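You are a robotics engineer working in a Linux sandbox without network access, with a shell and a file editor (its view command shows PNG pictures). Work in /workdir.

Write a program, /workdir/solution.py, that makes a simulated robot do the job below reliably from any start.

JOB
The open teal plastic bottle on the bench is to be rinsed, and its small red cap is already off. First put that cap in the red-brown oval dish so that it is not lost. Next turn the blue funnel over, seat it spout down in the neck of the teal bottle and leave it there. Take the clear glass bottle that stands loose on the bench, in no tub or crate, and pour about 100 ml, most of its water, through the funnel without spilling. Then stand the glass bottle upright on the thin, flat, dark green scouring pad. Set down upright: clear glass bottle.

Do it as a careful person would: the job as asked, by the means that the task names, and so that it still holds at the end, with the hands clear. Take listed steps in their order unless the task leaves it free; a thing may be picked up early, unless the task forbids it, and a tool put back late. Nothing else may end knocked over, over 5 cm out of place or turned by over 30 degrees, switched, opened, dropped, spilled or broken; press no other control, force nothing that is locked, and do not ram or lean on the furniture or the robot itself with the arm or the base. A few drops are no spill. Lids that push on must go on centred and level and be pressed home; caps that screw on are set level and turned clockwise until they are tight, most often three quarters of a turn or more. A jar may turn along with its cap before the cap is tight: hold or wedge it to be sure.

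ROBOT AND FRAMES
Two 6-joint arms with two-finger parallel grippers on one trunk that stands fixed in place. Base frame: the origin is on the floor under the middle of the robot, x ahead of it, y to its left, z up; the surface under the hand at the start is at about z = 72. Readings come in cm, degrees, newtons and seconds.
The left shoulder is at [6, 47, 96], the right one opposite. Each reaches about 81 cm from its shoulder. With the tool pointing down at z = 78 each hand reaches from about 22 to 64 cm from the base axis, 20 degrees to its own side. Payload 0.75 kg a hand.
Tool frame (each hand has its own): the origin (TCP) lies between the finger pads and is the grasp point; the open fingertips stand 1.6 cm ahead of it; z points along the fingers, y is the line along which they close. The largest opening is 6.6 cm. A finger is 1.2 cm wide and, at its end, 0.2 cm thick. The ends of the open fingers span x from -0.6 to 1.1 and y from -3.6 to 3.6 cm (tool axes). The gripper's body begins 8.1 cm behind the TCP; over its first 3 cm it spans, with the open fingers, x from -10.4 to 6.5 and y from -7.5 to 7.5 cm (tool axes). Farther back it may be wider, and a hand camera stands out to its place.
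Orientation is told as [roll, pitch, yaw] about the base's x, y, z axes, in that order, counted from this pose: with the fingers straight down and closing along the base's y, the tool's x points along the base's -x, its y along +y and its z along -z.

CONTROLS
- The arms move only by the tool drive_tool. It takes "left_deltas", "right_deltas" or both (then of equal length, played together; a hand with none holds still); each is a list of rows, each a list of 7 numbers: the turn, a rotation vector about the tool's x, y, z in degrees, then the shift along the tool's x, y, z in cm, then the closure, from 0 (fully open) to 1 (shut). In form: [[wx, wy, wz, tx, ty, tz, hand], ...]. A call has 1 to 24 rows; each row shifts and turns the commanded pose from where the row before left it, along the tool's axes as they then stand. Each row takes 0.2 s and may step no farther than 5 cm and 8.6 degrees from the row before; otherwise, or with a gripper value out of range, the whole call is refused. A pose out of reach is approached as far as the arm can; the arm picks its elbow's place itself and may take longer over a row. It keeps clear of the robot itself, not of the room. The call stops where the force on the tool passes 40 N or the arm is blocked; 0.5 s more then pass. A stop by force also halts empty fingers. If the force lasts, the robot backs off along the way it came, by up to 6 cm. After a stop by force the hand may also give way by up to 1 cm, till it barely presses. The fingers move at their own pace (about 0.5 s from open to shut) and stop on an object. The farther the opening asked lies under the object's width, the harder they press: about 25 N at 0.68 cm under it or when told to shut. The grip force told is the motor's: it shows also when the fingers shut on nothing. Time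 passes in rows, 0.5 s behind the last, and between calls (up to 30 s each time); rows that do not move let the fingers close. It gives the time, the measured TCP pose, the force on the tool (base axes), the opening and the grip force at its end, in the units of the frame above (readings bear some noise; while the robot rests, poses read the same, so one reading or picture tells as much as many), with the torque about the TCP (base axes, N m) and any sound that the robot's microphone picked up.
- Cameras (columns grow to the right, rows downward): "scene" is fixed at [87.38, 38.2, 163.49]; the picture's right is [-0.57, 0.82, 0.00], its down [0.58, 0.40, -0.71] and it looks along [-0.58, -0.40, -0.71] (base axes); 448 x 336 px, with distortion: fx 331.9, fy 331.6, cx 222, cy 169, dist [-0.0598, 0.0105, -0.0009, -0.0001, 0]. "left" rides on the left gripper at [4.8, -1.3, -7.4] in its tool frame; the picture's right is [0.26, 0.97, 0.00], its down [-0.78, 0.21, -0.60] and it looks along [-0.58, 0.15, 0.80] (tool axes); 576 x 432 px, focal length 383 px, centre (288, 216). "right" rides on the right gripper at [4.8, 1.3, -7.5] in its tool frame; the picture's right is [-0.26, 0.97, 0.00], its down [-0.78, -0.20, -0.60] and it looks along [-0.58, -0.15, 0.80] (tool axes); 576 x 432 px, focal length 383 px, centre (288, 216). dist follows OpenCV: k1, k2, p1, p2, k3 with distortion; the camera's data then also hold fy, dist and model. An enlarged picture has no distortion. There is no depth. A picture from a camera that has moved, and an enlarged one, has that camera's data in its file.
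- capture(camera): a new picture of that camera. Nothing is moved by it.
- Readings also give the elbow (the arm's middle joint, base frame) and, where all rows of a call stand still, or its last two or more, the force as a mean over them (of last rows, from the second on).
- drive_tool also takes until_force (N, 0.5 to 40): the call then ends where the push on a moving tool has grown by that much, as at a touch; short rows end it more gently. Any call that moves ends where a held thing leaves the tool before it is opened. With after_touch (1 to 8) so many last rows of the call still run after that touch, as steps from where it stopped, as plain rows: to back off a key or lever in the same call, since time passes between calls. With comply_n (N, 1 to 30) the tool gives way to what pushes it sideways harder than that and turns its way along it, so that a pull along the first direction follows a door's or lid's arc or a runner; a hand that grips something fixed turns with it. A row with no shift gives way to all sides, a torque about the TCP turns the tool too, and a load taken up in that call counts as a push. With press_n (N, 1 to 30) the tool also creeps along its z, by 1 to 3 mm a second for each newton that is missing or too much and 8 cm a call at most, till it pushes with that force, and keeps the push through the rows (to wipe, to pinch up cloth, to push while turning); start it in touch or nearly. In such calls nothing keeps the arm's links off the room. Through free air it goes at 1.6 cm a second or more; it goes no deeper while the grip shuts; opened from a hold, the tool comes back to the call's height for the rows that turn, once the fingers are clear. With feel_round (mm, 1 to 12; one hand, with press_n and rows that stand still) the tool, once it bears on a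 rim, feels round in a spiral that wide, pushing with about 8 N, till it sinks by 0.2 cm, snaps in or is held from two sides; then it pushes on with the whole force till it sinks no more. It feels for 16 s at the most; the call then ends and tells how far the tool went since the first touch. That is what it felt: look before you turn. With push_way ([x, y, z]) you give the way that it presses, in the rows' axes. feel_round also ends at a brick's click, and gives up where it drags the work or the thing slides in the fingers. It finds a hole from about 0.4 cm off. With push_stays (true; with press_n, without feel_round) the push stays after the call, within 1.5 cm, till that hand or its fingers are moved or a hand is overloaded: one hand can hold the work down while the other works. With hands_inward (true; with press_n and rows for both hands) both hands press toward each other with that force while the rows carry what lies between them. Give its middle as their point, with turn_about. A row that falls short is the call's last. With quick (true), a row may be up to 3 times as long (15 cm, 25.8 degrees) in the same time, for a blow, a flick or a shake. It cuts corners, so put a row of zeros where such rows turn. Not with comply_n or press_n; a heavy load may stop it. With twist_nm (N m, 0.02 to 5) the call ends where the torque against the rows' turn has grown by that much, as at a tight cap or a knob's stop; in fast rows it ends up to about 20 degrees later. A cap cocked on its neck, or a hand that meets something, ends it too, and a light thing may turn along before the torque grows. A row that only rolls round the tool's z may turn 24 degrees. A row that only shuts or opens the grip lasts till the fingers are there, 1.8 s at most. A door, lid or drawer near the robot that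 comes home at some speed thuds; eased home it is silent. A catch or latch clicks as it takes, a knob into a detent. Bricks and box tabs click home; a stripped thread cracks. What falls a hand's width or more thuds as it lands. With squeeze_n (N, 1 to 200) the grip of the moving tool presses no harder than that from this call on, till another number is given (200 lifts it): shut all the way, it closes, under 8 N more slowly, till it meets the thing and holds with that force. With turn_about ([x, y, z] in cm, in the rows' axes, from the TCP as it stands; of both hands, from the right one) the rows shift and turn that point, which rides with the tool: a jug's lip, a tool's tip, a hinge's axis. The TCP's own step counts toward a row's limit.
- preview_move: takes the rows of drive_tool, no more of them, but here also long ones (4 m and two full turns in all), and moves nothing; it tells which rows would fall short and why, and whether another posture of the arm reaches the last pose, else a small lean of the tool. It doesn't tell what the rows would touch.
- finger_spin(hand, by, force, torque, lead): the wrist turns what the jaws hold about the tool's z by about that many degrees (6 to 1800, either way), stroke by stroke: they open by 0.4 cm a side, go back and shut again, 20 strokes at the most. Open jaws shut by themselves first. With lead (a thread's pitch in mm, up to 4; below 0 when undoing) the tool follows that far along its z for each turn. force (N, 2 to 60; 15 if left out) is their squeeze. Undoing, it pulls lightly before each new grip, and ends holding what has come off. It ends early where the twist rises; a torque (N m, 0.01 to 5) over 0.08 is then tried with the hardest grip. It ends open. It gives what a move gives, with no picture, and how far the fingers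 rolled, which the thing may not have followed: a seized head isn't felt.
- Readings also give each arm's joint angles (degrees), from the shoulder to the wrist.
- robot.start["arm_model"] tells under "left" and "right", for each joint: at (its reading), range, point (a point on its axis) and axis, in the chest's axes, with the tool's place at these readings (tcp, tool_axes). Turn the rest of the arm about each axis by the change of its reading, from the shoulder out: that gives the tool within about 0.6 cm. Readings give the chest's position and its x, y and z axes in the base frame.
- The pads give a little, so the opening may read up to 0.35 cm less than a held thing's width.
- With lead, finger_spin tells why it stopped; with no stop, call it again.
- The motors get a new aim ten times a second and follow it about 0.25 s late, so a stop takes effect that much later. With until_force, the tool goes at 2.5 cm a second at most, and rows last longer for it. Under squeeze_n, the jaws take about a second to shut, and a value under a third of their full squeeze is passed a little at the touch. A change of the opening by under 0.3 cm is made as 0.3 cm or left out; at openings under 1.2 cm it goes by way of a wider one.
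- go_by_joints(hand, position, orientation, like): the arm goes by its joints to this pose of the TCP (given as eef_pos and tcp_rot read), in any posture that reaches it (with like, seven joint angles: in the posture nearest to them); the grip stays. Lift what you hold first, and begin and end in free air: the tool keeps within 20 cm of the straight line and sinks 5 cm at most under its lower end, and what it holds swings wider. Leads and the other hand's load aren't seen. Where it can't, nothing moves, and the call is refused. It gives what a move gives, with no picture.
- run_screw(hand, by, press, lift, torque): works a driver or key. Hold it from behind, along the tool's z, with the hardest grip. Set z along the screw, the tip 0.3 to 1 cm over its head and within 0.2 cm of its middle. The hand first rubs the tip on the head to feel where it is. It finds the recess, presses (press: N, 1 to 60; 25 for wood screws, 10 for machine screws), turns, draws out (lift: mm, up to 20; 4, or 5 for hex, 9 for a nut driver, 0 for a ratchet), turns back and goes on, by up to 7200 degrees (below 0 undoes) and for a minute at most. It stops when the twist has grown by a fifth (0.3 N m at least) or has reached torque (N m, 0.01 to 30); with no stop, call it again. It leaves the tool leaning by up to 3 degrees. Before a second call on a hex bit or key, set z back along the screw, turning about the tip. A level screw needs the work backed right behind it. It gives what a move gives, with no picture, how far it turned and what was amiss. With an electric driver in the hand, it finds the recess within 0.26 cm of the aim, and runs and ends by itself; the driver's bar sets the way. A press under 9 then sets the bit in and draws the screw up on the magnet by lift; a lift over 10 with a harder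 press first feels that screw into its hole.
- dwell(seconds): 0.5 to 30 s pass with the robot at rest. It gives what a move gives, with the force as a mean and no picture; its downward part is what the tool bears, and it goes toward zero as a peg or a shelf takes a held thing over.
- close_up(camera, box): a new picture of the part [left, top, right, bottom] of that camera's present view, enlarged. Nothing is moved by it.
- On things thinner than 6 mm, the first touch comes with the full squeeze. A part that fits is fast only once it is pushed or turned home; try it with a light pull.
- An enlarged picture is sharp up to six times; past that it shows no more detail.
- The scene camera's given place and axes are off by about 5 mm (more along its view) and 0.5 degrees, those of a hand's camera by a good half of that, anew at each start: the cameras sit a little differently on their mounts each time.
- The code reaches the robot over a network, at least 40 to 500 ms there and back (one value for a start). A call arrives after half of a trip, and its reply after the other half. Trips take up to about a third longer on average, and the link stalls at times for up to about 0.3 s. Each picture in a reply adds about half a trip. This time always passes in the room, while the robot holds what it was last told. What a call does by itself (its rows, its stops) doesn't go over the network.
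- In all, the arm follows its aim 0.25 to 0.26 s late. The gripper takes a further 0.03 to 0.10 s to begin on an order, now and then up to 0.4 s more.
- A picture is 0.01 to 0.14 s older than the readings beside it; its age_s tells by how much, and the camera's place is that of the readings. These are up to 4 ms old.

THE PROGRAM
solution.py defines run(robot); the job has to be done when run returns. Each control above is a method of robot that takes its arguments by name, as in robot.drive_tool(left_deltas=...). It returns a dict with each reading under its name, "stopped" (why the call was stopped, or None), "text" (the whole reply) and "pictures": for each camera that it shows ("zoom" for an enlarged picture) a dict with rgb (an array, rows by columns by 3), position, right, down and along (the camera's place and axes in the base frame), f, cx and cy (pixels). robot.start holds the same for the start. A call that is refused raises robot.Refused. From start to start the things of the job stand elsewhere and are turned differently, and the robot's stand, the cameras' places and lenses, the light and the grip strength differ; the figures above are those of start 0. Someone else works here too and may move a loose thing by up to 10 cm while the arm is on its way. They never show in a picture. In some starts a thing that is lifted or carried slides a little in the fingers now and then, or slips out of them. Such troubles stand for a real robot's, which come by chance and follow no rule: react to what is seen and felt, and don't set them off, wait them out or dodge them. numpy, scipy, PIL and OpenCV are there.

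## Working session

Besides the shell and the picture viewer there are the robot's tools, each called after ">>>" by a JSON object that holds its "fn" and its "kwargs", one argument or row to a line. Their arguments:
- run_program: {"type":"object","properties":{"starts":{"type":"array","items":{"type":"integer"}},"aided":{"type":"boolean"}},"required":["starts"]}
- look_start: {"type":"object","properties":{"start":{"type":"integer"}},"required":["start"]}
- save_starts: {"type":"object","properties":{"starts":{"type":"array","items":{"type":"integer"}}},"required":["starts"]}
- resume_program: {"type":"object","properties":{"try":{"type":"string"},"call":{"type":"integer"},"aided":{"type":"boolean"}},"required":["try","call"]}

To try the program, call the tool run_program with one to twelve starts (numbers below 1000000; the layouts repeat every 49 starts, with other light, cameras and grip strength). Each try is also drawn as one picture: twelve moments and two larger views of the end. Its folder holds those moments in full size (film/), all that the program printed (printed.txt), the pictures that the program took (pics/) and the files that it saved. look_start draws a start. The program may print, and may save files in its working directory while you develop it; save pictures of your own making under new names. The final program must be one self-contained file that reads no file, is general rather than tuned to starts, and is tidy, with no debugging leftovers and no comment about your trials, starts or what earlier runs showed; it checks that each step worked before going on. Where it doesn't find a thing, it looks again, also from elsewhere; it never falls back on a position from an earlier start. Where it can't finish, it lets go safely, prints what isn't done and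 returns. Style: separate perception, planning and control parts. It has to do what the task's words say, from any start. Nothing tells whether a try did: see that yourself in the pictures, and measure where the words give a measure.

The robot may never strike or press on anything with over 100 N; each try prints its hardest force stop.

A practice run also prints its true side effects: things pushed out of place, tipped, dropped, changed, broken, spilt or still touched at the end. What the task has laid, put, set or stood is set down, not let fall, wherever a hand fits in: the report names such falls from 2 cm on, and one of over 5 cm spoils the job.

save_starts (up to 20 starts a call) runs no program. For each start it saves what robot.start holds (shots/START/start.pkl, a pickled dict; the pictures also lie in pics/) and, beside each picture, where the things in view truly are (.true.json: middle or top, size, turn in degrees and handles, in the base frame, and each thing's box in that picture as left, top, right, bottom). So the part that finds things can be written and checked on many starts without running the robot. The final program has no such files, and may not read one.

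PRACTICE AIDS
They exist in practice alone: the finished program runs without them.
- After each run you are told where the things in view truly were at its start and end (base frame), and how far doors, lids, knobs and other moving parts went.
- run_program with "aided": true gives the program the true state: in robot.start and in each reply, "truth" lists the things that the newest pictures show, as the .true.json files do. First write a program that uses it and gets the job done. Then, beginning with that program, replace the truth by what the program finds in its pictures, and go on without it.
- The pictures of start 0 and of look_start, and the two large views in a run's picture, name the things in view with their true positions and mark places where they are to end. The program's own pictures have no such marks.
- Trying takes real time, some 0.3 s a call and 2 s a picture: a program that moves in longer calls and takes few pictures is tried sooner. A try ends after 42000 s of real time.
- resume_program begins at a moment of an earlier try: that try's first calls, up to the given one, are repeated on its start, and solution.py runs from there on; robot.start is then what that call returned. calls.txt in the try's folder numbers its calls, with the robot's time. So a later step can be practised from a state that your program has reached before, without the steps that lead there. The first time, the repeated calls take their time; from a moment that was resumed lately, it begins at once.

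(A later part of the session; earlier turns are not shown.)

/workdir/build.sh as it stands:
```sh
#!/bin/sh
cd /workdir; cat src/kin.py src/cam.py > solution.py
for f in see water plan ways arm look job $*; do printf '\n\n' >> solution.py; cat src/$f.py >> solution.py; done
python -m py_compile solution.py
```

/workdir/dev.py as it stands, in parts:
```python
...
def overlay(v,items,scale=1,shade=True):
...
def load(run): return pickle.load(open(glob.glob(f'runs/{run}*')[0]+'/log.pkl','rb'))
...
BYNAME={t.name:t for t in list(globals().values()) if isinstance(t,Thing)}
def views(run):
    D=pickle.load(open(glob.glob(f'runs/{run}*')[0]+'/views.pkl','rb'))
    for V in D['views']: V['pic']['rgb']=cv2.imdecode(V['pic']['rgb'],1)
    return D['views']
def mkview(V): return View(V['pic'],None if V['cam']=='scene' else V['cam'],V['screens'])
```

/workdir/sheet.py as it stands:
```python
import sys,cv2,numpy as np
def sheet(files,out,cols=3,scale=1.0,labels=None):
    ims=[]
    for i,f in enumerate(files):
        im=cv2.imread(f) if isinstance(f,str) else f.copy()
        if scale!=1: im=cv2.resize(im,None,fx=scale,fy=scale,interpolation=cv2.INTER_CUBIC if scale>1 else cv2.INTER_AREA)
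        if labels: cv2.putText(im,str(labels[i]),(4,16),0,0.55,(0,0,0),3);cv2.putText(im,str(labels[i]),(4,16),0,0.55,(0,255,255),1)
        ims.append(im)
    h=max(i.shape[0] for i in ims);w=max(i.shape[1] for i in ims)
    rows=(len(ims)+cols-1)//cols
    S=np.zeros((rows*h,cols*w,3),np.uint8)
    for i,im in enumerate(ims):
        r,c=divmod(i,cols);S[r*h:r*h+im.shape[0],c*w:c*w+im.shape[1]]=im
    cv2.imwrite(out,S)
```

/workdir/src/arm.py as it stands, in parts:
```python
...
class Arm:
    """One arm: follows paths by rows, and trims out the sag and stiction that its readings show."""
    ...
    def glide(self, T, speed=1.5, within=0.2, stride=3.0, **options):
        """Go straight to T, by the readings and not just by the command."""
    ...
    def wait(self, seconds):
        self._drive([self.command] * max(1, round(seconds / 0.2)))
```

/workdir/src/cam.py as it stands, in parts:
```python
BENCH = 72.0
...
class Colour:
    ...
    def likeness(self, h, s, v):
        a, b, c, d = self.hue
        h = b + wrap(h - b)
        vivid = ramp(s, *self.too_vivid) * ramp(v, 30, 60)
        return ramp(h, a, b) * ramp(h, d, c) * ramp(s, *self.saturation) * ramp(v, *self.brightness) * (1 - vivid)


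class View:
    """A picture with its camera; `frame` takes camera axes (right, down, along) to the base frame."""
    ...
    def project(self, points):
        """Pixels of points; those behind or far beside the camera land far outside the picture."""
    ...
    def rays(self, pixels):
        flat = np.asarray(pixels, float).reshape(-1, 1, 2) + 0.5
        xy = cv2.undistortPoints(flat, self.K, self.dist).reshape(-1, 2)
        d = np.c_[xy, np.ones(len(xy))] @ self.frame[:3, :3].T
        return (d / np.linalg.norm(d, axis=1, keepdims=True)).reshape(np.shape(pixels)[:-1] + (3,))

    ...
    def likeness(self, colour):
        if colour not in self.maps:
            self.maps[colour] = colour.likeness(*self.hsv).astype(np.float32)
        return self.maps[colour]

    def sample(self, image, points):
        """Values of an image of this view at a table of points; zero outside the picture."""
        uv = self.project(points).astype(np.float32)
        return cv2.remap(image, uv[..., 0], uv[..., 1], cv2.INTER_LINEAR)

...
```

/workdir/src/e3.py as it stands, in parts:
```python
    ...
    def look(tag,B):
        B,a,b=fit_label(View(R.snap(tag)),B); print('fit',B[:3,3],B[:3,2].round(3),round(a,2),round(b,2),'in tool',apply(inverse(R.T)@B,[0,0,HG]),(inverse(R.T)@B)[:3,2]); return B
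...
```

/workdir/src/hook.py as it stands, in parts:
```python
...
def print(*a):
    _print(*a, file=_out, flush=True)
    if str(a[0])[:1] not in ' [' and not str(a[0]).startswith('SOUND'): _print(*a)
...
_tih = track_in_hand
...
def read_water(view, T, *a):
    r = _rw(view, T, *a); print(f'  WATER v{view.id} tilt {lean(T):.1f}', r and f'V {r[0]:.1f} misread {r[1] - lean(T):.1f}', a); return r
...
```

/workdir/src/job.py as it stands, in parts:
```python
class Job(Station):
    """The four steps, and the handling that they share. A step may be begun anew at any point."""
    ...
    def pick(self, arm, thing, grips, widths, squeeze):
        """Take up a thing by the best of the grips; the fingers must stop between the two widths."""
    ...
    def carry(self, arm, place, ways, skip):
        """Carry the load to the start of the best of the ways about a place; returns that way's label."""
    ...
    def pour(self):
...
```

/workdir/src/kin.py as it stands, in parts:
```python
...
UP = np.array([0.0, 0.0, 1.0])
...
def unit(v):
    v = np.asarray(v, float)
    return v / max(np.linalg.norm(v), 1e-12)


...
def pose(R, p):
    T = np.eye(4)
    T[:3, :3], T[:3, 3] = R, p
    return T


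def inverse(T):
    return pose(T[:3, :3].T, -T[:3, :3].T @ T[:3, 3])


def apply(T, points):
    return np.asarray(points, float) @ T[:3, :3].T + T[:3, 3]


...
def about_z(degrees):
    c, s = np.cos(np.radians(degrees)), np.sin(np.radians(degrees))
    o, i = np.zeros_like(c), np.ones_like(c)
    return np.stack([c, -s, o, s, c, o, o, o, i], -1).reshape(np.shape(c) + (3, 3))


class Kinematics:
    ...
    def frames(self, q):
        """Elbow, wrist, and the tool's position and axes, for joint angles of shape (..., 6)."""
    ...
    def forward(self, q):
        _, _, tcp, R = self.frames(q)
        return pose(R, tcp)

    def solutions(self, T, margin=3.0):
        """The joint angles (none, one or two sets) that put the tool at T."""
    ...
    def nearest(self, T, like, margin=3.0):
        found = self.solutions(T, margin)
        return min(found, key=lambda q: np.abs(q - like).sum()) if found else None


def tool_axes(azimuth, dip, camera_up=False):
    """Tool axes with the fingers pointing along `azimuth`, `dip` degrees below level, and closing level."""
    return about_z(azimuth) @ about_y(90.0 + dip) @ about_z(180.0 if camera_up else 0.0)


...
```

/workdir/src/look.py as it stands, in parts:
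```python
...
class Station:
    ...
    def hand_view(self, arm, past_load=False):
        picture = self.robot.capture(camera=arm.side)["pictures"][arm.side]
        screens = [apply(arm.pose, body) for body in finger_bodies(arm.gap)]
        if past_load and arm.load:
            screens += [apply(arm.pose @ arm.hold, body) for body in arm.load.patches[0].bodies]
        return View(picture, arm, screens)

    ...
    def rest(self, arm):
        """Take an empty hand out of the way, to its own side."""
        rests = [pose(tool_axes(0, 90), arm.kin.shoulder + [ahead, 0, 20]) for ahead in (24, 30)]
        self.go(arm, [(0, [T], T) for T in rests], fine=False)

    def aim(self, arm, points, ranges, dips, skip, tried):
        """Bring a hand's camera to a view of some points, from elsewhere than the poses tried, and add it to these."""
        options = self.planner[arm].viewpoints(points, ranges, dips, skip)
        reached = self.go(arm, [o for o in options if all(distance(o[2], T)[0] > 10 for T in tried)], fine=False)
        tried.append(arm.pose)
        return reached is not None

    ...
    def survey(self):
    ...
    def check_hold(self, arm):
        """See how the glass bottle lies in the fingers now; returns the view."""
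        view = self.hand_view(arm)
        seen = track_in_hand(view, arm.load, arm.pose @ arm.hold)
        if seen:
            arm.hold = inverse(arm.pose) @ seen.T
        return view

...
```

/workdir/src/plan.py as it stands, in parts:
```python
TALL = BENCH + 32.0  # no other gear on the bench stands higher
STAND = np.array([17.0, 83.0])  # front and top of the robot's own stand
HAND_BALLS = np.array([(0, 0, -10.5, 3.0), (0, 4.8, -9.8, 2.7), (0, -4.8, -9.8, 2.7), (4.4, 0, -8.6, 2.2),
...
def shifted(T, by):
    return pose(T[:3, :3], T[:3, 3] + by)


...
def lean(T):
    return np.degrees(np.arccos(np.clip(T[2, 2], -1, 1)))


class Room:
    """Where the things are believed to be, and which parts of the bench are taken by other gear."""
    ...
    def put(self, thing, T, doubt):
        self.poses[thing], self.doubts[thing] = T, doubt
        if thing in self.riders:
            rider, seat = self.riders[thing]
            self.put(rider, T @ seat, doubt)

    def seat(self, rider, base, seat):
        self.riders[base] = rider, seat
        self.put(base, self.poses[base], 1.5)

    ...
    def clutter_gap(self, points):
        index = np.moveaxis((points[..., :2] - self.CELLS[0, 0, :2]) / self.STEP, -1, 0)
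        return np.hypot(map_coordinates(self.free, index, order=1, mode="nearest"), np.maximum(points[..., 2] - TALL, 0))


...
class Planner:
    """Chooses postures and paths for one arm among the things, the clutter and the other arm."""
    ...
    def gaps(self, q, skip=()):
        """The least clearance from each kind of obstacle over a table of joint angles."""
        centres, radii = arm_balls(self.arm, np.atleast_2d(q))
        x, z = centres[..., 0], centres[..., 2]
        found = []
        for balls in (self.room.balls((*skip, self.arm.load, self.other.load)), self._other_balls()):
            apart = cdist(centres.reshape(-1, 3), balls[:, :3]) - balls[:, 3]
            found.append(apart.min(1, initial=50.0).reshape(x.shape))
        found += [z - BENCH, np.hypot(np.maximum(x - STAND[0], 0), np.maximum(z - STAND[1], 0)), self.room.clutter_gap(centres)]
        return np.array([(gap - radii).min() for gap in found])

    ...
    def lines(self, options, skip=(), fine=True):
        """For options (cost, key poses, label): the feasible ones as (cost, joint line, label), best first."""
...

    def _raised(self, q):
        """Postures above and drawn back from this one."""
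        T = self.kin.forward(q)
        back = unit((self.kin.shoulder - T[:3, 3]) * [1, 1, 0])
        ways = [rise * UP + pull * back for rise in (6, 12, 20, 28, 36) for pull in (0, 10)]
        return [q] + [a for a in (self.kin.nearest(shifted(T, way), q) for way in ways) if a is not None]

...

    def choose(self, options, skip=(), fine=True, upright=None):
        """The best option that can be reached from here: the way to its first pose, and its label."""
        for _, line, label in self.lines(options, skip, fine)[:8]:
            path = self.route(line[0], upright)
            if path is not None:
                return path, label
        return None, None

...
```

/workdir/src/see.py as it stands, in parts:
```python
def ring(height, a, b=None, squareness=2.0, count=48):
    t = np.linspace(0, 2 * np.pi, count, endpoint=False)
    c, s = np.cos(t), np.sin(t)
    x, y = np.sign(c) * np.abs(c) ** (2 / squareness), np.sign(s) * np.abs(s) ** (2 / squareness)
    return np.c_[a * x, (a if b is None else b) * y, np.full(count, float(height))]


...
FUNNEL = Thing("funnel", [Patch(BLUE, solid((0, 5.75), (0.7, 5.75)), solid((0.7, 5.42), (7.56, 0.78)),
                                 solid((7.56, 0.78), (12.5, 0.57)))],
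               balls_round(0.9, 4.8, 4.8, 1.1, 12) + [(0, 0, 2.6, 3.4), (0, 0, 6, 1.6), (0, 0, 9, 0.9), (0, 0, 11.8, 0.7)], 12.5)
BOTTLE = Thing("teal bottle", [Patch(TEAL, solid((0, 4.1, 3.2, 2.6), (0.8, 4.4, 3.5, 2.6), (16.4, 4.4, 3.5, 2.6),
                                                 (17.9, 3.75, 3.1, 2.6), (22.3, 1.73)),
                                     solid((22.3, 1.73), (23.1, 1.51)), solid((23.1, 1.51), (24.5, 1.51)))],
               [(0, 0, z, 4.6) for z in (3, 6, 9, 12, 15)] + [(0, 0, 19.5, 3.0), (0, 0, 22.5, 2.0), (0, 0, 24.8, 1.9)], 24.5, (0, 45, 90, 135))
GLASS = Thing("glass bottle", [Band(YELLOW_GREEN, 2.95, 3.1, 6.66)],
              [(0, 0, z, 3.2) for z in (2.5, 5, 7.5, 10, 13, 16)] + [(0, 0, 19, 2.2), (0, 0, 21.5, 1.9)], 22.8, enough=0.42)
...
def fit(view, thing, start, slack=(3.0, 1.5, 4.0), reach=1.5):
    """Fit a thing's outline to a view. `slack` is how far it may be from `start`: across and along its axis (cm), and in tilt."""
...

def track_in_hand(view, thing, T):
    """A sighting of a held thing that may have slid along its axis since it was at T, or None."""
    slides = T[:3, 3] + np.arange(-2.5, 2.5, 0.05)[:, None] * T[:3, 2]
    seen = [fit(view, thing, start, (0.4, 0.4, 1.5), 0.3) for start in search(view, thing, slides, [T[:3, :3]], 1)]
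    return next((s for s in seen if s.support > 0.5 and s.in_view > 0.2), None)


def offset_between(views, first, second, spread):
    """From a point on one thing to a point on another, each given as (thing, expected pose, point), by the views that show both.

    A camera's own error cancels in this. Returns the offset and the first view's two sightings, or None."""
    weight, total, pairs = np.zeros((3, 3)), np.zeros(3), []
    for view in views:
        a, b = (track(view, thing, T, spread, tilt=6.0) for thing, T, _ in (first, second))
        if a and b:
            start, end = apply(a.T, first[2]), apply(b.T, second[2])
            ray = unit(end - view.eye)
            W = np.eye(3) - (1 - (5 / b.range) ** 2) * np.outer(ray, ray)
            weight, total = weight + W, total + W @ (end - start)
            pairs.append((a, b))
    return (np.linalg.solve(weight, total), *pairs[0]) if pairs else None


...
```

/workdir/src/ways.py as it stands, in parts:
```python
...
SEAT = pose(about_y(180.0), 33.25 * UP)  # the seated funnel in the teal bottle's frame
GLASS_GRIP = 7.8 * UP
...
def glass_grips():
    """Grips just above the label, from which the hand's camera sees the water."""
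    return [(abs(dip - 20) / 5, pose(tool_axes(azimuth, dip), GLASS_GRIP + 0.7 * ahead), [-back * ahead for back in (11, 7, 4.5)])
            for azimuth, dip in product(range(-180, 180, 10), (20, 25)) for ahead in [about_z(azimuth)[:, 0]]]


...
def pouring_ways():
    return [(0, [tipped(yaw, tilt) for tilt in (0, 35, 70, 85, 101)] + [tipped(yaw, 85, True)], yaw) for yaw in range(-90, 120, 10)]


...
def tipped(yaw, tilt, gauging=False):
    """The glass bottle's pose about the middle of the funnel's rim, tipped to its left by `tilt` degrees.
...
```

View /workdir/runs/026_start49/film.png

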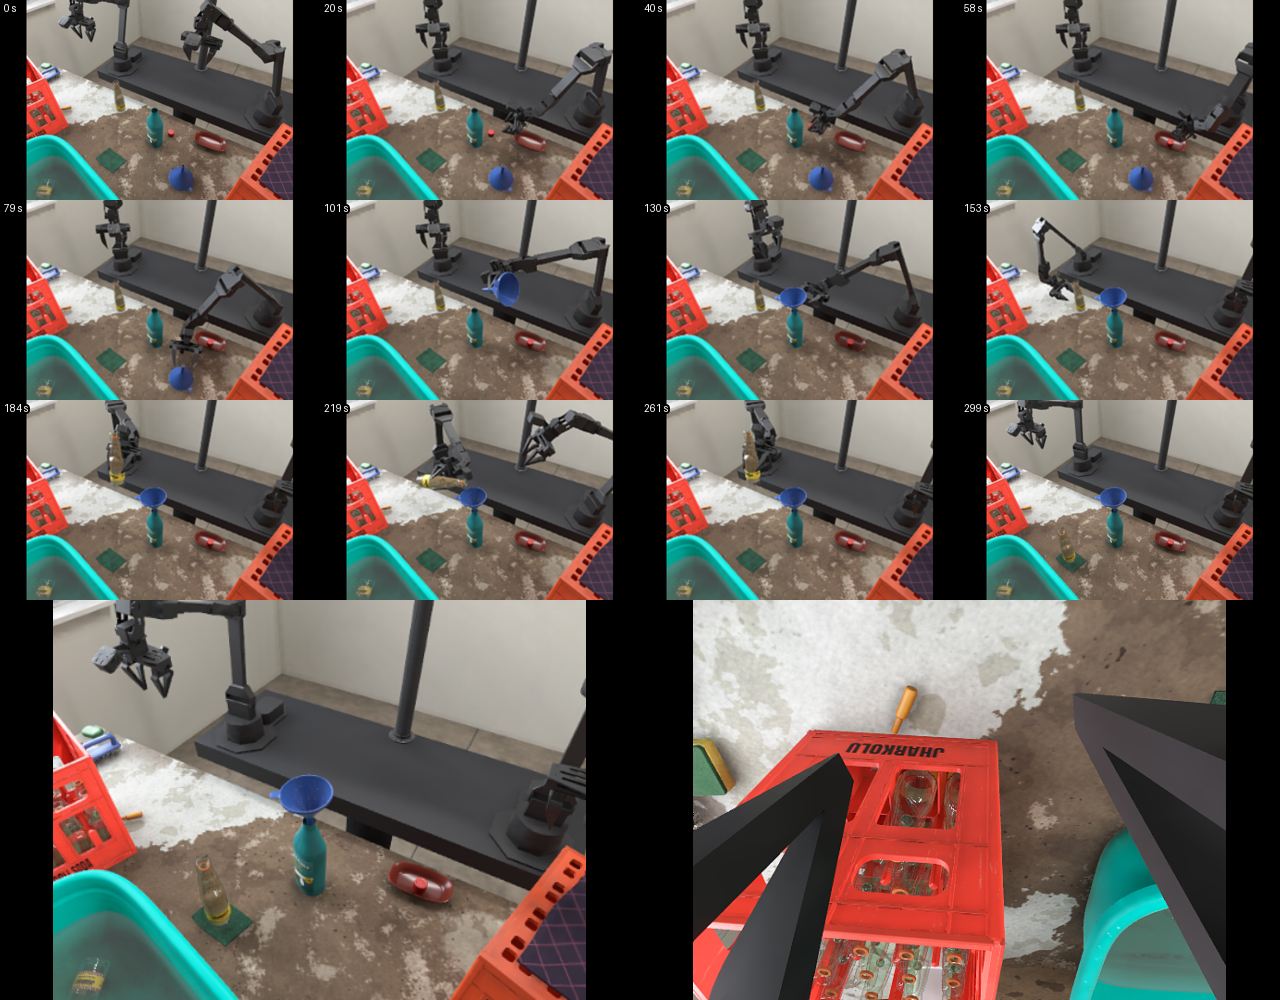

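```bash
cd /workdir && cat > multi.py <<'E'
# usage: multi.py cols scale plain|fit RUN:ids RUN:ids ...
from dev import *
ims=[];labs=[]
for a in sys.argv[4:]:
    run,ids=a.split(':'); Vs=views(run)
    for i in map(int,ids.split(',')):
        V=Vs[i]; ims.append(overlay(mkview(V),[] if sys.argv[3]=='plain' else [(BYNAME[n],T if T is not None else E) for _,n,T,_,E in V['seen'] if (T is not None or E is not None and sys.argv[3]=='exp') and n in BYNAME],shade=False)); labs.append(f"{run[-3:]} {i} {V['cam']}")
sheet(ims,'tmp/a.png',int(sys.argv[1]),float(sys.argv[2]),labs)
E
python multi.py 4 0.7 exp 026_start49:27,37,40,41 026_start54:32,38,39,42 026_start60:30,36,39,40 026_start72:31,36,39,40
```

```text
(no output)
```

View /workdir/tmp/a.png

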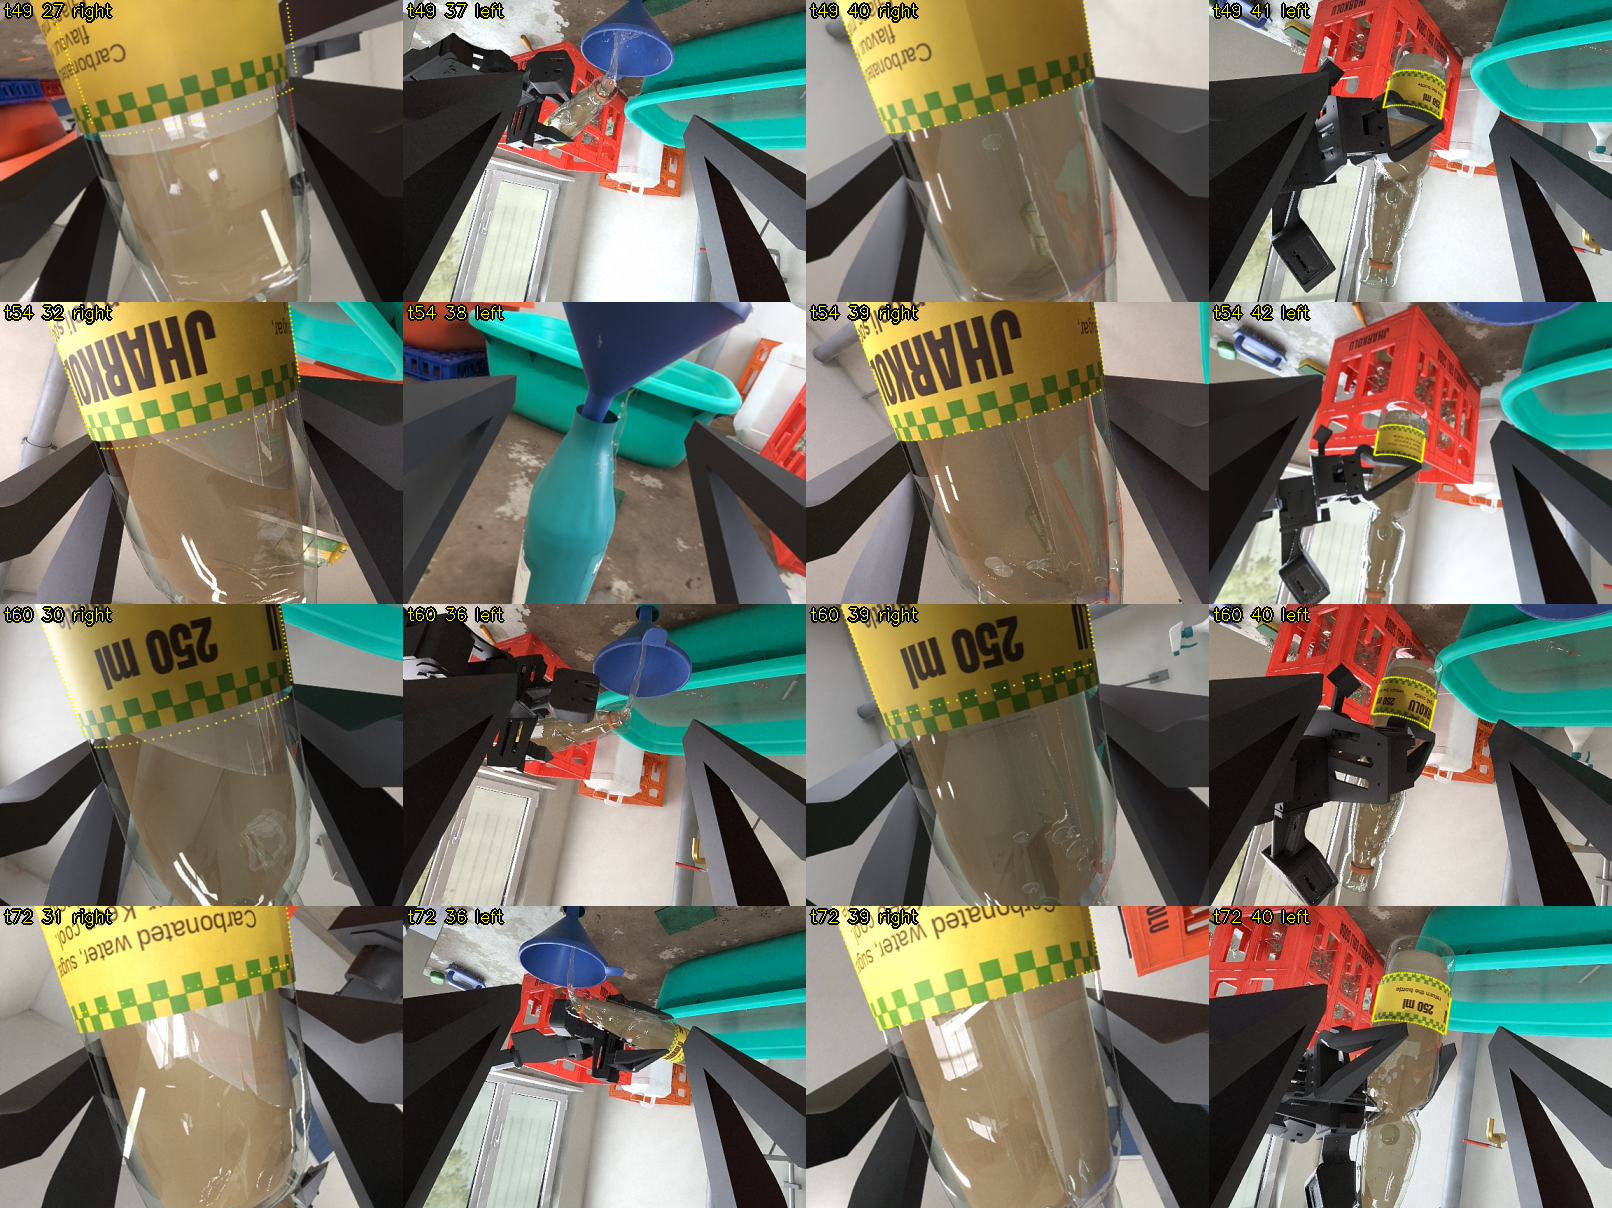

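```bash
cd /workdir && python - <<'E'
s=open('src/see.py').read()
a=s.index('def track_in_hand'); b=s.index('def offset_between')
s=s[:a]+'''def near_wall(view, T, radius, heights, angles):
    """A table of points on a cylinder about the z axis of T, in that frame; the angles count from the side facing the camera."""
    x, y, _ = apply(inverse(T), view.eye)
    z, angle = np.meshgrid(heights, np.arctan2(y, x) + angles, indexing="ij")
    return np.stack([radius * np.cos(angle), radius * np.sin(angle), z], -1)


def track_in_hand(view, T):
    """A sighting of the held glass bottle, which may have slid along its axis since it was at T, or None."""
    label, slides = GLASS.patches[0], np.arange(-3.0, 3.0, 0.05)
    wall = near_wall(view, T, label.radius, label.high + slides, np.linspace(-0.7, 0.7, 40))
    total = np.cumsum(view.sample(view.likeness(label.colour), apply(T, wall)).mean(1))
    top_edge = (total[8:-16] - total[:-24]) / 8 - (total[24:] - total[8:-16]) / 16
    start = T @ pose(np.eye(3), slides[8 + top_edge.argmax()] * UP)
    seen = [fit(view, GLASS, start, slack, reach) for slack, reach in (((0.1, 0.3, 0.5), 0.2), ((0.5, 0.3, 2.0), 0.6))]
    best = seen[1] if seen[1].support > seen[0].support + 0.1 else seen[0]
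    return best if best.support > 0.5 and best.in_view > 0.2 else None


'''+s[b:]
open('src/see.py','w').write(s)
s=open('src/look.py').read()
s=s.replace('track_in_hand(view, arm.load, arm.pose @ arm.hold)','track_in_hand(view, arm.pose @ arm.hold)')
open('src/look.py','w').write(s)
s=open('src/hook.py').read()
s=s.replace("def track_in_hand(view, thing, T):\n    s = _tih(view, thing, T);","def track_in_hand(view, T):\n    thing = GLASS; s = _tih(view, T);")
open('src/hook.py','w').write(s)
E
cat > t_hold.py <<'E'
from dev import *
ims=[];labs=[]
def unroll(v,T):
    wall=near_wall(v,T,2.5,np.arange(6.85,10.8,0.03),np.arange(-1.1,1.1,0.012))
    rgb=v.sample(v.smooth,apply(T,wall))+4; f=np.log(rgb[...,0]/rgb[...,2])
    return np.hstack([np.clip(rgb[...,::-1]*1.3,0,255).astype(np.uint8),cv2.applyColorMap(np.clip((f-np.median(f))*300+128,0,255).astype(np.uint8),cv2.COLORMAP_TURBO)])
for run in sys.argv[1:]:
    H=None; print(run)
    for i,V in enumerate(views(run)):
        if not any(s[0]=='hand' for s in V['seen']): continue
        if H is None: H=V['hold']
        v=mkview(V); s=track_in_hand(v,V['T']@H)
        if s: H=inverse(V['T'])@s.T
        T=V['T']@H; w=lean(T)>30 and read_water(v,T,5,220)
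        print(' ',i,apply(H,GLASS_GRIP),H[:3,2]*57.3,s and f'{s.support:.2f}',f'tilt {lean(T):.1f}',w and f'V {w[0]:.1f} mis {w[1]-lean(T):.1f}')
        if lean(T)>75: ims.append(unroll(v,T)); labs.append(f'{run[-2:]} {i} {w and round(w[0])}')
sheet(ims,'tmp/a.png',3,1.4,labs)
E
python t_hold.py 026_start49 026_start54 026_start60 026_start72
```

```text
026_start49
  27 [ 0.58 -0.04 -0.75] [-53.9    0.12 -19.44] 1.00 tilt 1.3 False
  28 [ 0.55 -0.15 -0.73] [-53.87   0.31 -19.52] 0.51 tilt 1.9 False
  31 [ 0.56 -0.16 -0.72] [-53.86   0.3  -19.57] 0.51 tilt 38.7 V 136.5 mis 1.0
  32 [ 0.58 -0.12 -0.7 ] [-53.85   0.25 -19.59] 0.57 tilt 46.5 V 137.3 mis 1.0
  33 [ 0.59 -0.11 -0.7 ] [-53.85   0.27 -19.59] 0.64 tilt 55.1 V 139.1 mis 1.5
  34 [ 0.59 -0.13 -0.69] [-53.83   0.29 -19.64] 0.79 tilt 62.8 V 141.1 mis 2.0
  35 [ 0.62 -0.11 -0.71] [-53.85   0.24 -19.58] 0.83 tilt 70.9 V 142.3 mis 2.0
  36 [ 0.57 -0.11 -0.72] [-53.85   0.29 -19.58] 0.84 tilt 78.4 V 140.9 mis 2.5
  38 [ 0.59 -0.1  -0.7 ] [-53.83   0.26 -19.63] 0.82 tilt 84.8 V 15.3 mis -0.9
  40 [ 0.58 -0.1  -0.7 ] [-53.83   0.32 -19.63] 0.88 tilt 85.2 V 38.5 mis 1.7
  42 [ 1.42 -0.13 -1.05] [-53.09  -0.85 -21.53] 1.00 tilt 2.0 False
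  45 [ 1.39 -0.15 -1.06] [-53.03  -0.86 -21.68] 1.00 tilt 0.6 False
026_start54
  28 [ 0.29 -0.02 -0.72] [-53.94  -0.09 -19.34] None tilt 3.0 False
  29 [ 0.2   0.07 -0.74] [-53.92  -0.32 -19.39] 0.56 tilt 3.3 False
  32 [ 0.2   0.07 -0.74] [-53.92  -0.32 -19.39] None tilt 37.9 V 129.1 mis 1.5
  33 [ 0.33  0.08 -0.65] [-53.89  -0.24 -19.47] 0.52 tilt 45.8 V 133.6 mis 1.0
  34 [ 0.35  0.1  -0.62] [-53.89  -0.16 -19.46] 0.71 tilt 54.3 V 135.1 mis 7.4
  35 [ 0.34  0.1  -0.59] [-53.87  -0.11 -19.54] 0.91 tilt 62.2 V 135.8 mis 1.5
  36 [ 0.35  0.12 -0.61] [-53.89  -0.07 -19.46] 0.85 tilt 70.2 V 134.4 mis 2.5
  37 [ 0.36  0.14 -0.6 ] [-53.89  -0.05 -19.46] 0.95 tilt 78.1 V 131.9 mis 2.5
  39 [ 0.38  0.14 -0.65] [-53.94   0.01 -19.34] 0.72 tilt 82.7 V 22.4 mis 0.9
  41 [ 0.4   0.16 -0.64] [-53.94  -0.02 -19.33] 0.75 tilt 83.3 V 29.7 mis 1.8
  43 [ 0.34  0.01 -0.69] [-53.99   0.09 -19.19] 0.79 tilt 1.2 False
  46 [ 0.32  0.03 -0.68] [-53.98   0.05 -19.21] 0.76 tilt 0.6 False
026_start60
  26 [ 0.39  0.03 -0.58] [-53.77   0.15 -19.81] 0.99 tilt 3.6 False
  27 [ 0.2  -0.06 -0.62] [-53.73   0.29 -19.9 ] 0.79 tilt 4.4 False
  30 [ 0.2  -0.06 -0.62] [-53.73   0.29 -19.9 ] None tilt 37.4 V 127.9 mis -3.4
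  31 [ 0.2  -0.06 -0.62] [-53.73   0.29 -19.9 ] None tilt 45.7 V 128.3 mis -4.4
  32 [ 0.43 -0.01 -0.58] [-53.77   0.23 -19.81] 0.53 tilt 54.5 V 133.9 mis -5.4
  33 [ 0.45  0.   -0.58] [-53.78   0.27 -19.78] 0.72 tilt 62.2 V 134.6 mis -3.0
  34 [ 0.44  0.04 -0.56] [-53.76   0.24 -19.83] 0.83 tilt 70.0 V 135.7 mis -3.5
  35 [ 0.46 -0.   -0.57] [-53.75   0.29 -19.85] 0.99 tilt 77.6 V 135.3 mis -3.9
  37 [ 0.47  0.05 -0.61] [-53.77   0.18 -19.79] 0.99 tilt 88.2 V 61.3 mis -6.5
  39 [ 0.5   0.05 -0.64] [-53.78   0.15 -19.78] 1.01 tilt 87.7 V 11.4 mis -3.5
  41 [ 0.46 -0.06 -0.62] [-53.73   0.28 -19.92] 1.00 tilt 1.6 False
  44 [ 0.39 -0.05 -0.58] [-53.66   0.24 -20.11] 1.00 tilt 0.7 False
026_start72
  26 [ 0.46  0.03 -0.75] [-53.9   -0.56 -19.45] 1.00 tilt 0.9 False
  27 [ 0.67  0.07 -0.69] [-53.87  -0.78 -19.51] 1.00 tilt 2.1 False
  30 [ 0.65  0.05 -0.74] [-53.88  -0.85 -19.49] 1.00 tilt 38.3 V 133.4 mis 1.0
  31 [ 0.65  0.04 -0.75] [-53.85  -0.95 -19.56] 1.00 tilt 46.2 V 133.6 mis 1.5
  32 [ 0.63  0.04 -0.78] [-53.84  -0.97 -19.58] 1.00 tilt 53.7 V 133.9 mis 1.5
  33 [ 0.65  0.03 -0.78] [-53.82  -1.01 -19.63] 1.00 tilt 62.5 V 134.5 mis 1.0
  34 [ 0.64  0.04 -0.77] [-53.8   -1.05 -19.69] 0.88 tilt 70.5 V 131.7 mis 2.0
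  35 [ 0.63  0.04 -0.78] [-53.8   -1.01 -19.71] 0.77 tilt 77.6 V 130.3 mis 1.0
  37 [ 0.84 -0.02 -0.7 ] [-53.81  -0.74 -19.69] 0.68 tilt 84.2 V 63.8 mis 1.7
  39 [ 0.87 -0.03 -0.77] [-53.88  -0.54 -19.5 ] 0.58 tilt 82.3 V 26.8 mis 6.1
  41 [ 1.01  0.   -0.85] [-53.97  -0.46 -19.26] 0.93 tilt 2.4 False
  44 [ 0.98 -0.01 -0.83] [-53.94  -0.35 -19.33] 0.94 tilt 1.9 False
```

View /workdir/tmp/a.png

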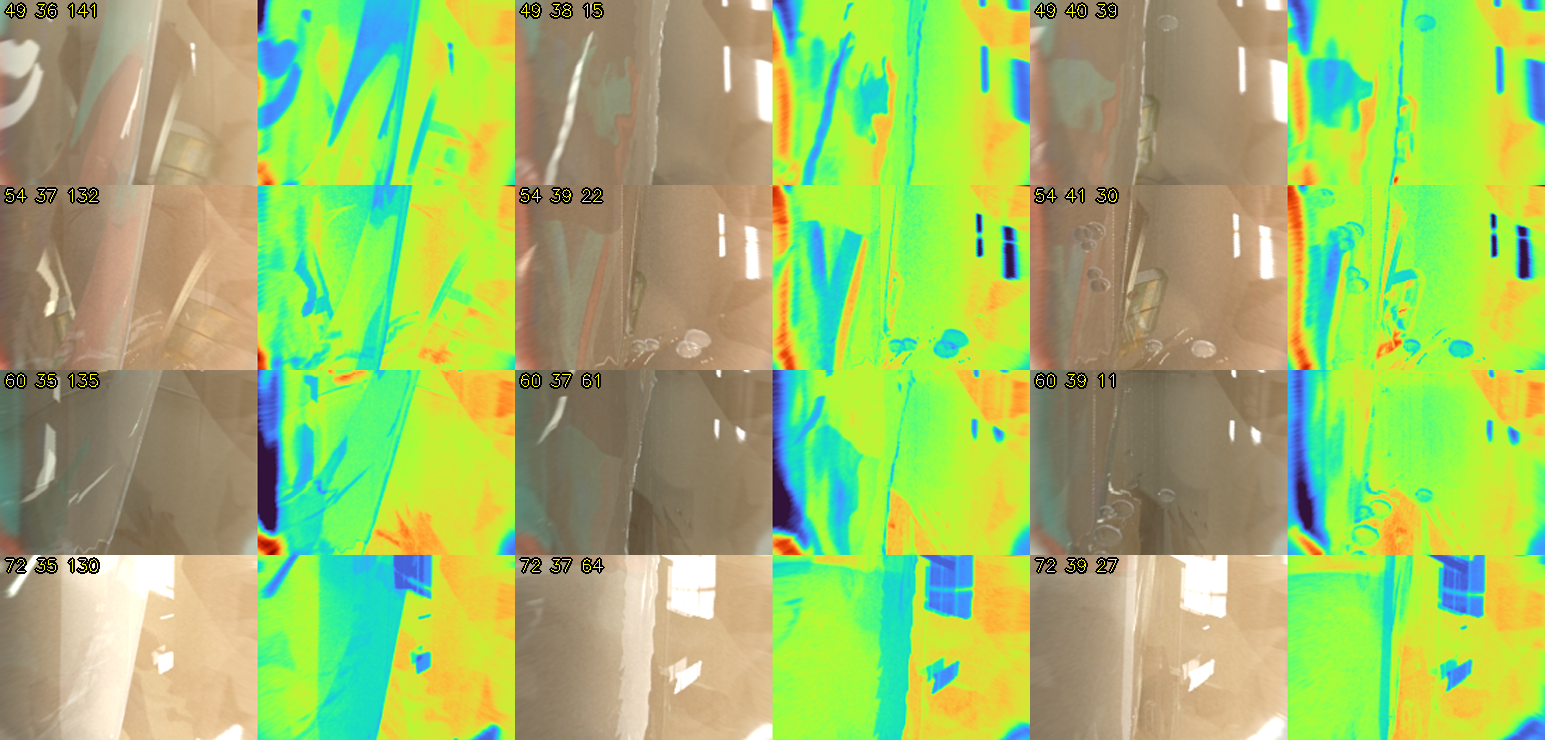

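```bash
cd /workdir && cat > t_up.py <<'E'
from dev import *
ims=[];labs=[]
for a in sys.argv[1:]:
    run,i=a.split(':'); V=views(run)[int(i)]; v=mkview(V); T=[s[2] for s in V['seen'] if s[1]=='glass bottle'][0]
    e=apply(inverse(T),v.eye)
    wall=near_wall(v,T,2.5,np.arange(4.0,-0.5,-0.02),np.arange(-1.3,1.3,0.01))
    rgb=v.sample(v.smooth,apply(T,wall))+4; f=np.log(rgb[...,0]/rgb[...,2])
    im=np.hstack([np.clip(rgb[...,::-1]*1.3,0,255).astype(np.uint8),cv2.applyColorMap(np.clip((f-np.median(f))*300+128,0,255).astype(np.uint8),cv2.COLORMAP_TURBO)])
    for z in (1,2,3): cv2.putText(im,f'-{z}',(0,int((4-z)*50)+4),0,.4,(255,255,0),1)
    ims.append(im); labs.append(f'{run[-2:]} eye r{np.hypot(*e[:2]):.0f} z{e[2]:.0f}')
sheet(ims,'tmp/a.png',2,1.4,labs)
E
python t_up.py 026_start49:41 026_start54:42 026_start60:40 026_start72:40
```

```text
(no output)
```

View /workdir/tmp/a.png

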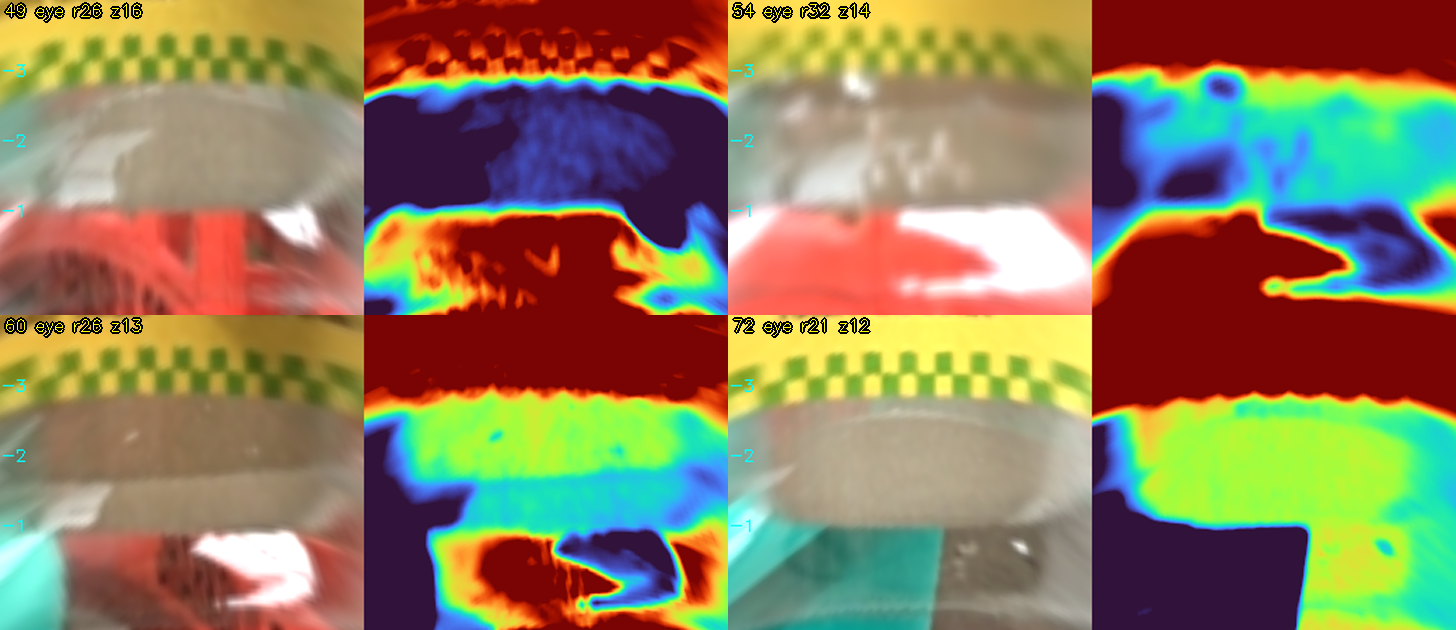

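```bash
cd /workdir; grep -n -B6 -A3 "plan left None" runs/026_start54/trace.txt | cut -c1-150 | head -24; cat > sim.py <<'E'
from dev import *
class R: pass
def fake():
    r=R(); r.start=pickle.load(open('shots/0/start.pkl','rb')); L,Rr=Arm(r,'left'),Arm(r,'right'); room=Room(); return L,Rr,room
E
python - <<'E'
from sim import *
L,Rr,room=fake(); D=pickle.load(open('runs/026_start54/views.pkl','rb')); Vs=D['views']; room.free=D['free']
T=Vs[38]['T']; print(T, L.kin.solutions(T))
E
```

```text
56-  v20 c78 right track funnel: [ 39.63  -2.88 111.29] ax [-0.02  0.01 -1.  ] sup 0.85 vis 1.00 
57-  v20 c78 right track teal bottle: [38.9  -2.96 71.53] ax [0.02 0.   1.  ] sup 1.00 vis 0.46 
58-  v21 c79 scene track funnel: [ 38.19  -4.6  109.14] ax [ 0.01  0.02 -1.  ] sup 0.84 vis 1.00 
59-  v21 c79 scene track teal bottle: [38.85 -2.59 71.24] ax [0. 0. 1.] sup 0.83 vis 0.78 
60-  OFFSET funnel -> teal bottle [ 0.14  0.1  -3.03] expected [ 0.1   0.08 -2.85]
61-[134s c84] let_go left        
62:  plan left None 0.0s
63-  v22 c92 right track funnel: [ 39.24  -2.53 104.6 ] ax [ 0.06 -0.   -1.  ] sup 0.84 vis 1.00 
64-  v22 c92 right track teal bottle: [38.84 -3.08 71.66] ax [0.02 0.01 1.  ] sup 0.91 vis 0.46 
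65-  v23 c93 scene track funnel: [ 37.93  -4.49 102.21] ax [ 0.09  0.01 -1.  ] sup 0.80 vis 1.00 
--
78-  v26 c101 right track glass bottle: [ 41.83 -21.4   72.47] ax [ 0.06 -0.    1.  ] sup 0.71 vis 0.94 
79-  v27 c103 right track glass bottle: [ 41.77 -21.42  72.45] ax [0.06 0.01 1.  ] sup 0.67 vis 0.78 
80-  v28 c115 in hand: None
81-[186s c115] line_up right left  funnel   
82-  plan right (array([  48.,  -11.,  107.,  119.,  -30., -113.]), array([ 9.1, 17.2, 36.1, 34.8, 23.7])) 0.0s
83-  v29 c117 in hand: [ 0.18  0.06 -0.74] ax [-53.85  -0.27 -19.58] sup 0.58 vis 0.44
84:  plan left None 0.1s
85-  v30 c118 left track glass bottle: NONE
86-  v30 c118 left track funnel: [ 35.66  -3.49 105.51] ax [ 0.12 -0.03 -0.99] sup 0.67 vis 0.72 
87-  v31 c119 scene track glass bottle: [ 43.16 -19.37 105.97] ax [-0.01  0.17  0.98] sup 0.54 vis 1.00 
[[-0.1   0.06  0.99 28.78]
 [ 0.03 -1.    0.07 -3.95]
 [ 0.99  0.04  0.09 99.03]
 [ 0.    0.    0.    1.  ]] [array([ 86.77,  47.72,  71.45, -94.42,  93.24, -58.69]), array([ 86.77,  47.72,  71.45,  85.58, -93.24, 121.31])]
```

```bash
cd /workdir && python - <<'E'
s=open('src/plan.py').read()
a=s.index('    def _raised'); b=s.index('    def choose')
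s=s[:a]+'''    def _exits(self, q):
        """This posture, and others above it and drawn back from it."""
        T = self.kin.forward(q)
        back = unit((self.kin.shoulder - T[:3, 3]) * [1, 1, 0])
        ways = [rise * UP + pull for rise in (0, 6, 12, 20, 28, 36) for pull in (0 * back, 10 * back, 20 * back, -8 * T[:3, 2])]
        return [q] + [a for a in (self.kin.nearest(shifted(T, way), q) for way in ways[1:]) if a is not None]

    def _leg(self, a, b, least, upright):
        q = np.linspace(a, b, 3 + int(np.abs(b - a).max() / 2.5))
        if upright and (self.kin.frames(q)[3] @ self.arm.hold[:3, 2])[:, 2].min() < np.cos(np.radians(upright)):
            return False
        return np.all(self.gaps(q[::5]) >= least) and np.all(self.gaps(q) >= least)

    def route(self, goal, care, upright=None):
        """Joint waypoints to a posture, or None.

        `care` is the share of the wanted clearance that is kept, and `upright` how far the load may lean on the way."""
        start, wanted = self.arm.q, self.NEEDED + care * (self.WANTED - self.NEEDED)
        at_start, at_goal = (np.minimum(self.gaps(q) - 0.4, wanted) for q in (start, goal))
        outs = [q for q in self._exits(start) if self._leg(start, q, at_start, upright)]
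        ins = [q for q in self._exits(goal) if self._leg(q, goal, at_goal, upright)]
        paths = [np.array([start, a, b, goal]) for a in outs for b in ins]
        paths.sort(key=lambda path: np.linalg.norm(np.diff(path, axis=0) * [1, 1, 1, 0.4, 0.4, 0.2], axis=1).sum())
        for least in (wanted, np.minimum(at_start, at_goal)):
            for path in paths:
                if self._leg(path[1], path[2], least, upright):
                    return path[1:]
        return None

'''+s[b:]
s=s.replace('''        for _, line, label in self.lines(options, skip, fine)[:8]:
            path = self.route(line[0], upright)
''','''        lines = self.lines(options, skip, fine)
        for care, (_, line, label) in product((1.0, 0.4), lines[:3] + lines[3:30:5]):
            path = self.route(line[0], care, upright)
''')
s=s.replace('''STAND = np.array([17.0, 83.0])  # front and top of the robot's own stand''','''STAND, POST = np.array([17.0, 83.0]), 2.5  # front and top of the robot's own stand, and the radius of the post on it''')
s=s.replace('''        x, z = centres[..., 0], centres[..., 2]''','''        x, y, z = np.moveaxis(centres, -1, 0)''')
s=s.replace('''        found += [z - BENCH, np.hypot(np.maximum(x - STAND[0], 0), np.maximum(z - STAND[1], 0)), self.room.clutter_gap(centres)]''','''        stand = np.minimum(np.hypot(np.maximum(x - STAND[0], 0), np.maximum(z - STAND[1], 0)), np.hypot(x, y) - POST)
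        found += [z - BENCH, stand, self.room.clutter_gap(centres)]''')
open('src/plan.py','w').write(s)
E
python - <<'E'
from sim import *
import time
L,Rr,room=fake(); D=pickle.load(open('runs/026_start54/views.pkl','rb')); Vs=D['views']; room.free=D['free']
T=Vs[38]['T']; L.q=L.kin.solutions(T)[0]; L.pose=T; Rr.q=Rr.kin.solutions(Vs[22]['T'])[0]
room.put(BOTTLE,pose(np.eye(3),[38,-3.3,72]),1); room.seat(FUNNEL,BOTTLE,SEAT)
P=Planner(L,Rr,room); print(P.gaps(L.q)); t=time.time()
print(P.choose([(0,[T],T) for T in [pose(tool_axes(0, 90), L.kin.shoulder + [24, 0, 20])]],fine=False)[0],time.time()-t)
v=View(pickle.load(open('shots/0/start.pkl','rb'))['pictures']['scene']); im=np.ascontiguousarray(v.rgb[...,::-1]); im=cv2.resize(im,None,fx=2,fy=2)
for z in range(80,140,5):
    for p in v.project(ring(z,2.5,count=12)): cv2.circle(im,tuple((p*2+0.5).astype(int)),1,(0,255,255),-1)
cv2.imwrite('tmp/a.png',im[:300,300:800])
E
```

```text
[ 4.58 20.63 15.29  2.28 35.45]
[[ 86.77  35.85  53.53 -95.44  90.61 -88.38]
 [  0.   -19.48  90.61   0.   108.87   0.  ]
 [  0.   -19.48  90.61   0.   108.87   0.  ]] 0.028565406799316406
```

View /workdir/tmp/a.png

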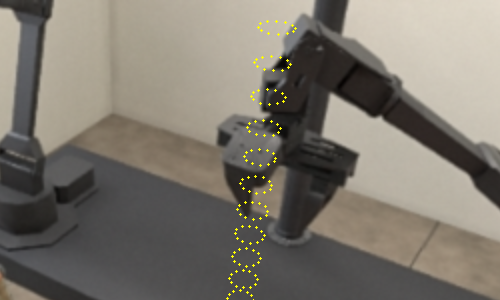

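```bash
cd /workdir && python - <<'E'
from sim import *
v=View(pickle.load(open('shots/0/start.pkl','rb'))['pictures']['scene'])
r=v.rays(np.array([[295.,116.],[ (300+345)/2,2]]))
for z in (72,76,80,83): print(z,v.eye+r[0]*(z-v.eye[2])/r[0][2])
print('top at y=0',v.eye+r[1]*(0-v.eye[1])/r[1][1],'foot at y=0',v.eye+r[0]*(0-v.eye[1])/r[0][1])
E
```

```text
72 [-35.58  -5.4   72.  ]
76 [-30.2   -3.49  76.  ]
80 [-24.82  -1.59  80.  ]
83 [-20.79  -0.16  83.  ]
top at y=0 [-26.64   0.   126.1 ] foot at y=0 [-20.35   0.    83.33]
```

```bash
cd /workdir && python - <<'E'
s=open('src/plan.py').read()
s=s.replace('''STAND, POST = np.array([17.0, 83.0]), 2.5  # front and top of the robot's own stand, and the radius of the post on it''','''STAND = np.array([17.0, 83.0])  # front and top of the robot's own stand''')
s=s.replace('''        x, y, z = np.moveaxis(centres, -1, 0)''','''        x, z = centres[..., 0], centres[..., 2]''')
s=s.replace('''        stand = np.minimum(np.hypot(np.maximum(x - STAND[0], 0), np.maximum(z - STAND[1], 0)), np.hypot(x, y) - POST)
        found += [z - BENCH, stand, self.room.clutter_gap(centres)]''','''        found += [z - BENCH, np.hypot(np.maximum(x - STAND[0], 0), np.maximum(z - STAND[1], 0)), self.room.clutter_gap(centres)]''')
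open('src/plan.py','w').write(s)
E
cat > src/g1.py <<'E'
# dev experiment: pour on the bench in rounds, gauge from several poses
def _pour(self):
    arm, observer = self.right, self.left
    self.pick(arm, GLASS, glass_grips(), (4.8, 6.0), 200); self.check_hold(arm)
    place = self.room.place(BOTTLE) + 33 * UP; place = place + [-1 if place[0] > 45 else 1, 0, 0] * np.array(12)
    yaw = self.carry(arm, place, pouring_ways(), [])
    def tip(tilt, spin=0, within=1.0, up=0):
        T = tipped(yaw, tilt); T = pose(T[:3, :3] @ about_z(spin), T[:3, 3] + (up + 2 * (spin != 0)) * UP)
        arm.glide(shifted(T, place) @ inverse(arm.hold), within=within, stride=8)
    def snap(tag, cam=arm):
        v = self.check_hold(arm) if cam is arm else self.hand_view(cam)
        _VIEWS[v.id].update(tag=tag, glass=arm.pose @ arm.hold); return v
    T = arm.pose @ arm.hold
    self.aim(observer, [apply(T, 2 * UP), apply(T, 5 * UP)], (20, 26, 32), (38, 48, 58), [], [])
    readings = []; tip(20)
    for tilt in (38, 50, 62, 72, 78):
        tip(tilt); arm.wait(1.5); v = snap(f'pre {tilt}'); r = read_water(v, arm.pose @ arm.hold, 90, 220)
        if r: readings.append(r[1] - lean(arm.pose @ arm.hold))
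    mis = np.median(readings); print('  MIS', mis)
    for k, peak in enumerate((93.0, 94.5, 96.0)):
        tip(83 - mis, within=0.4); tip(peak - mis); print('  PEAK', lean(arm.pose @ arm.hold) + mis); arm.wait(3.0); tip(76 - mis); arm.wait(0.6)
        tip(78 - mis); arm.wait(3.0); snap(f'{k} 78/0')
        tip(78 - mis, -25); arm.wait(2.0); snap(f'{k} 78/25'); arm.wait(3.0); snap(f'{k} 78/25 late')
        tip(72 - mis, -25); arm.wait(3.0); snap(f'{k} 72/25')
        tip(60); tip(30); tip(0); arm.wait(2.0); snap(f'{k} in hand'); snap(f'{k} up', observer)
        if k < 2: tip(30); tip(60); tip(76)
Job.pour = _pour
def _run(robot):
    job = Job(robot); job.survey(); job.rest(job.left); job.pour()
E
./build.sh hook g1
```

```text
(no output)
```

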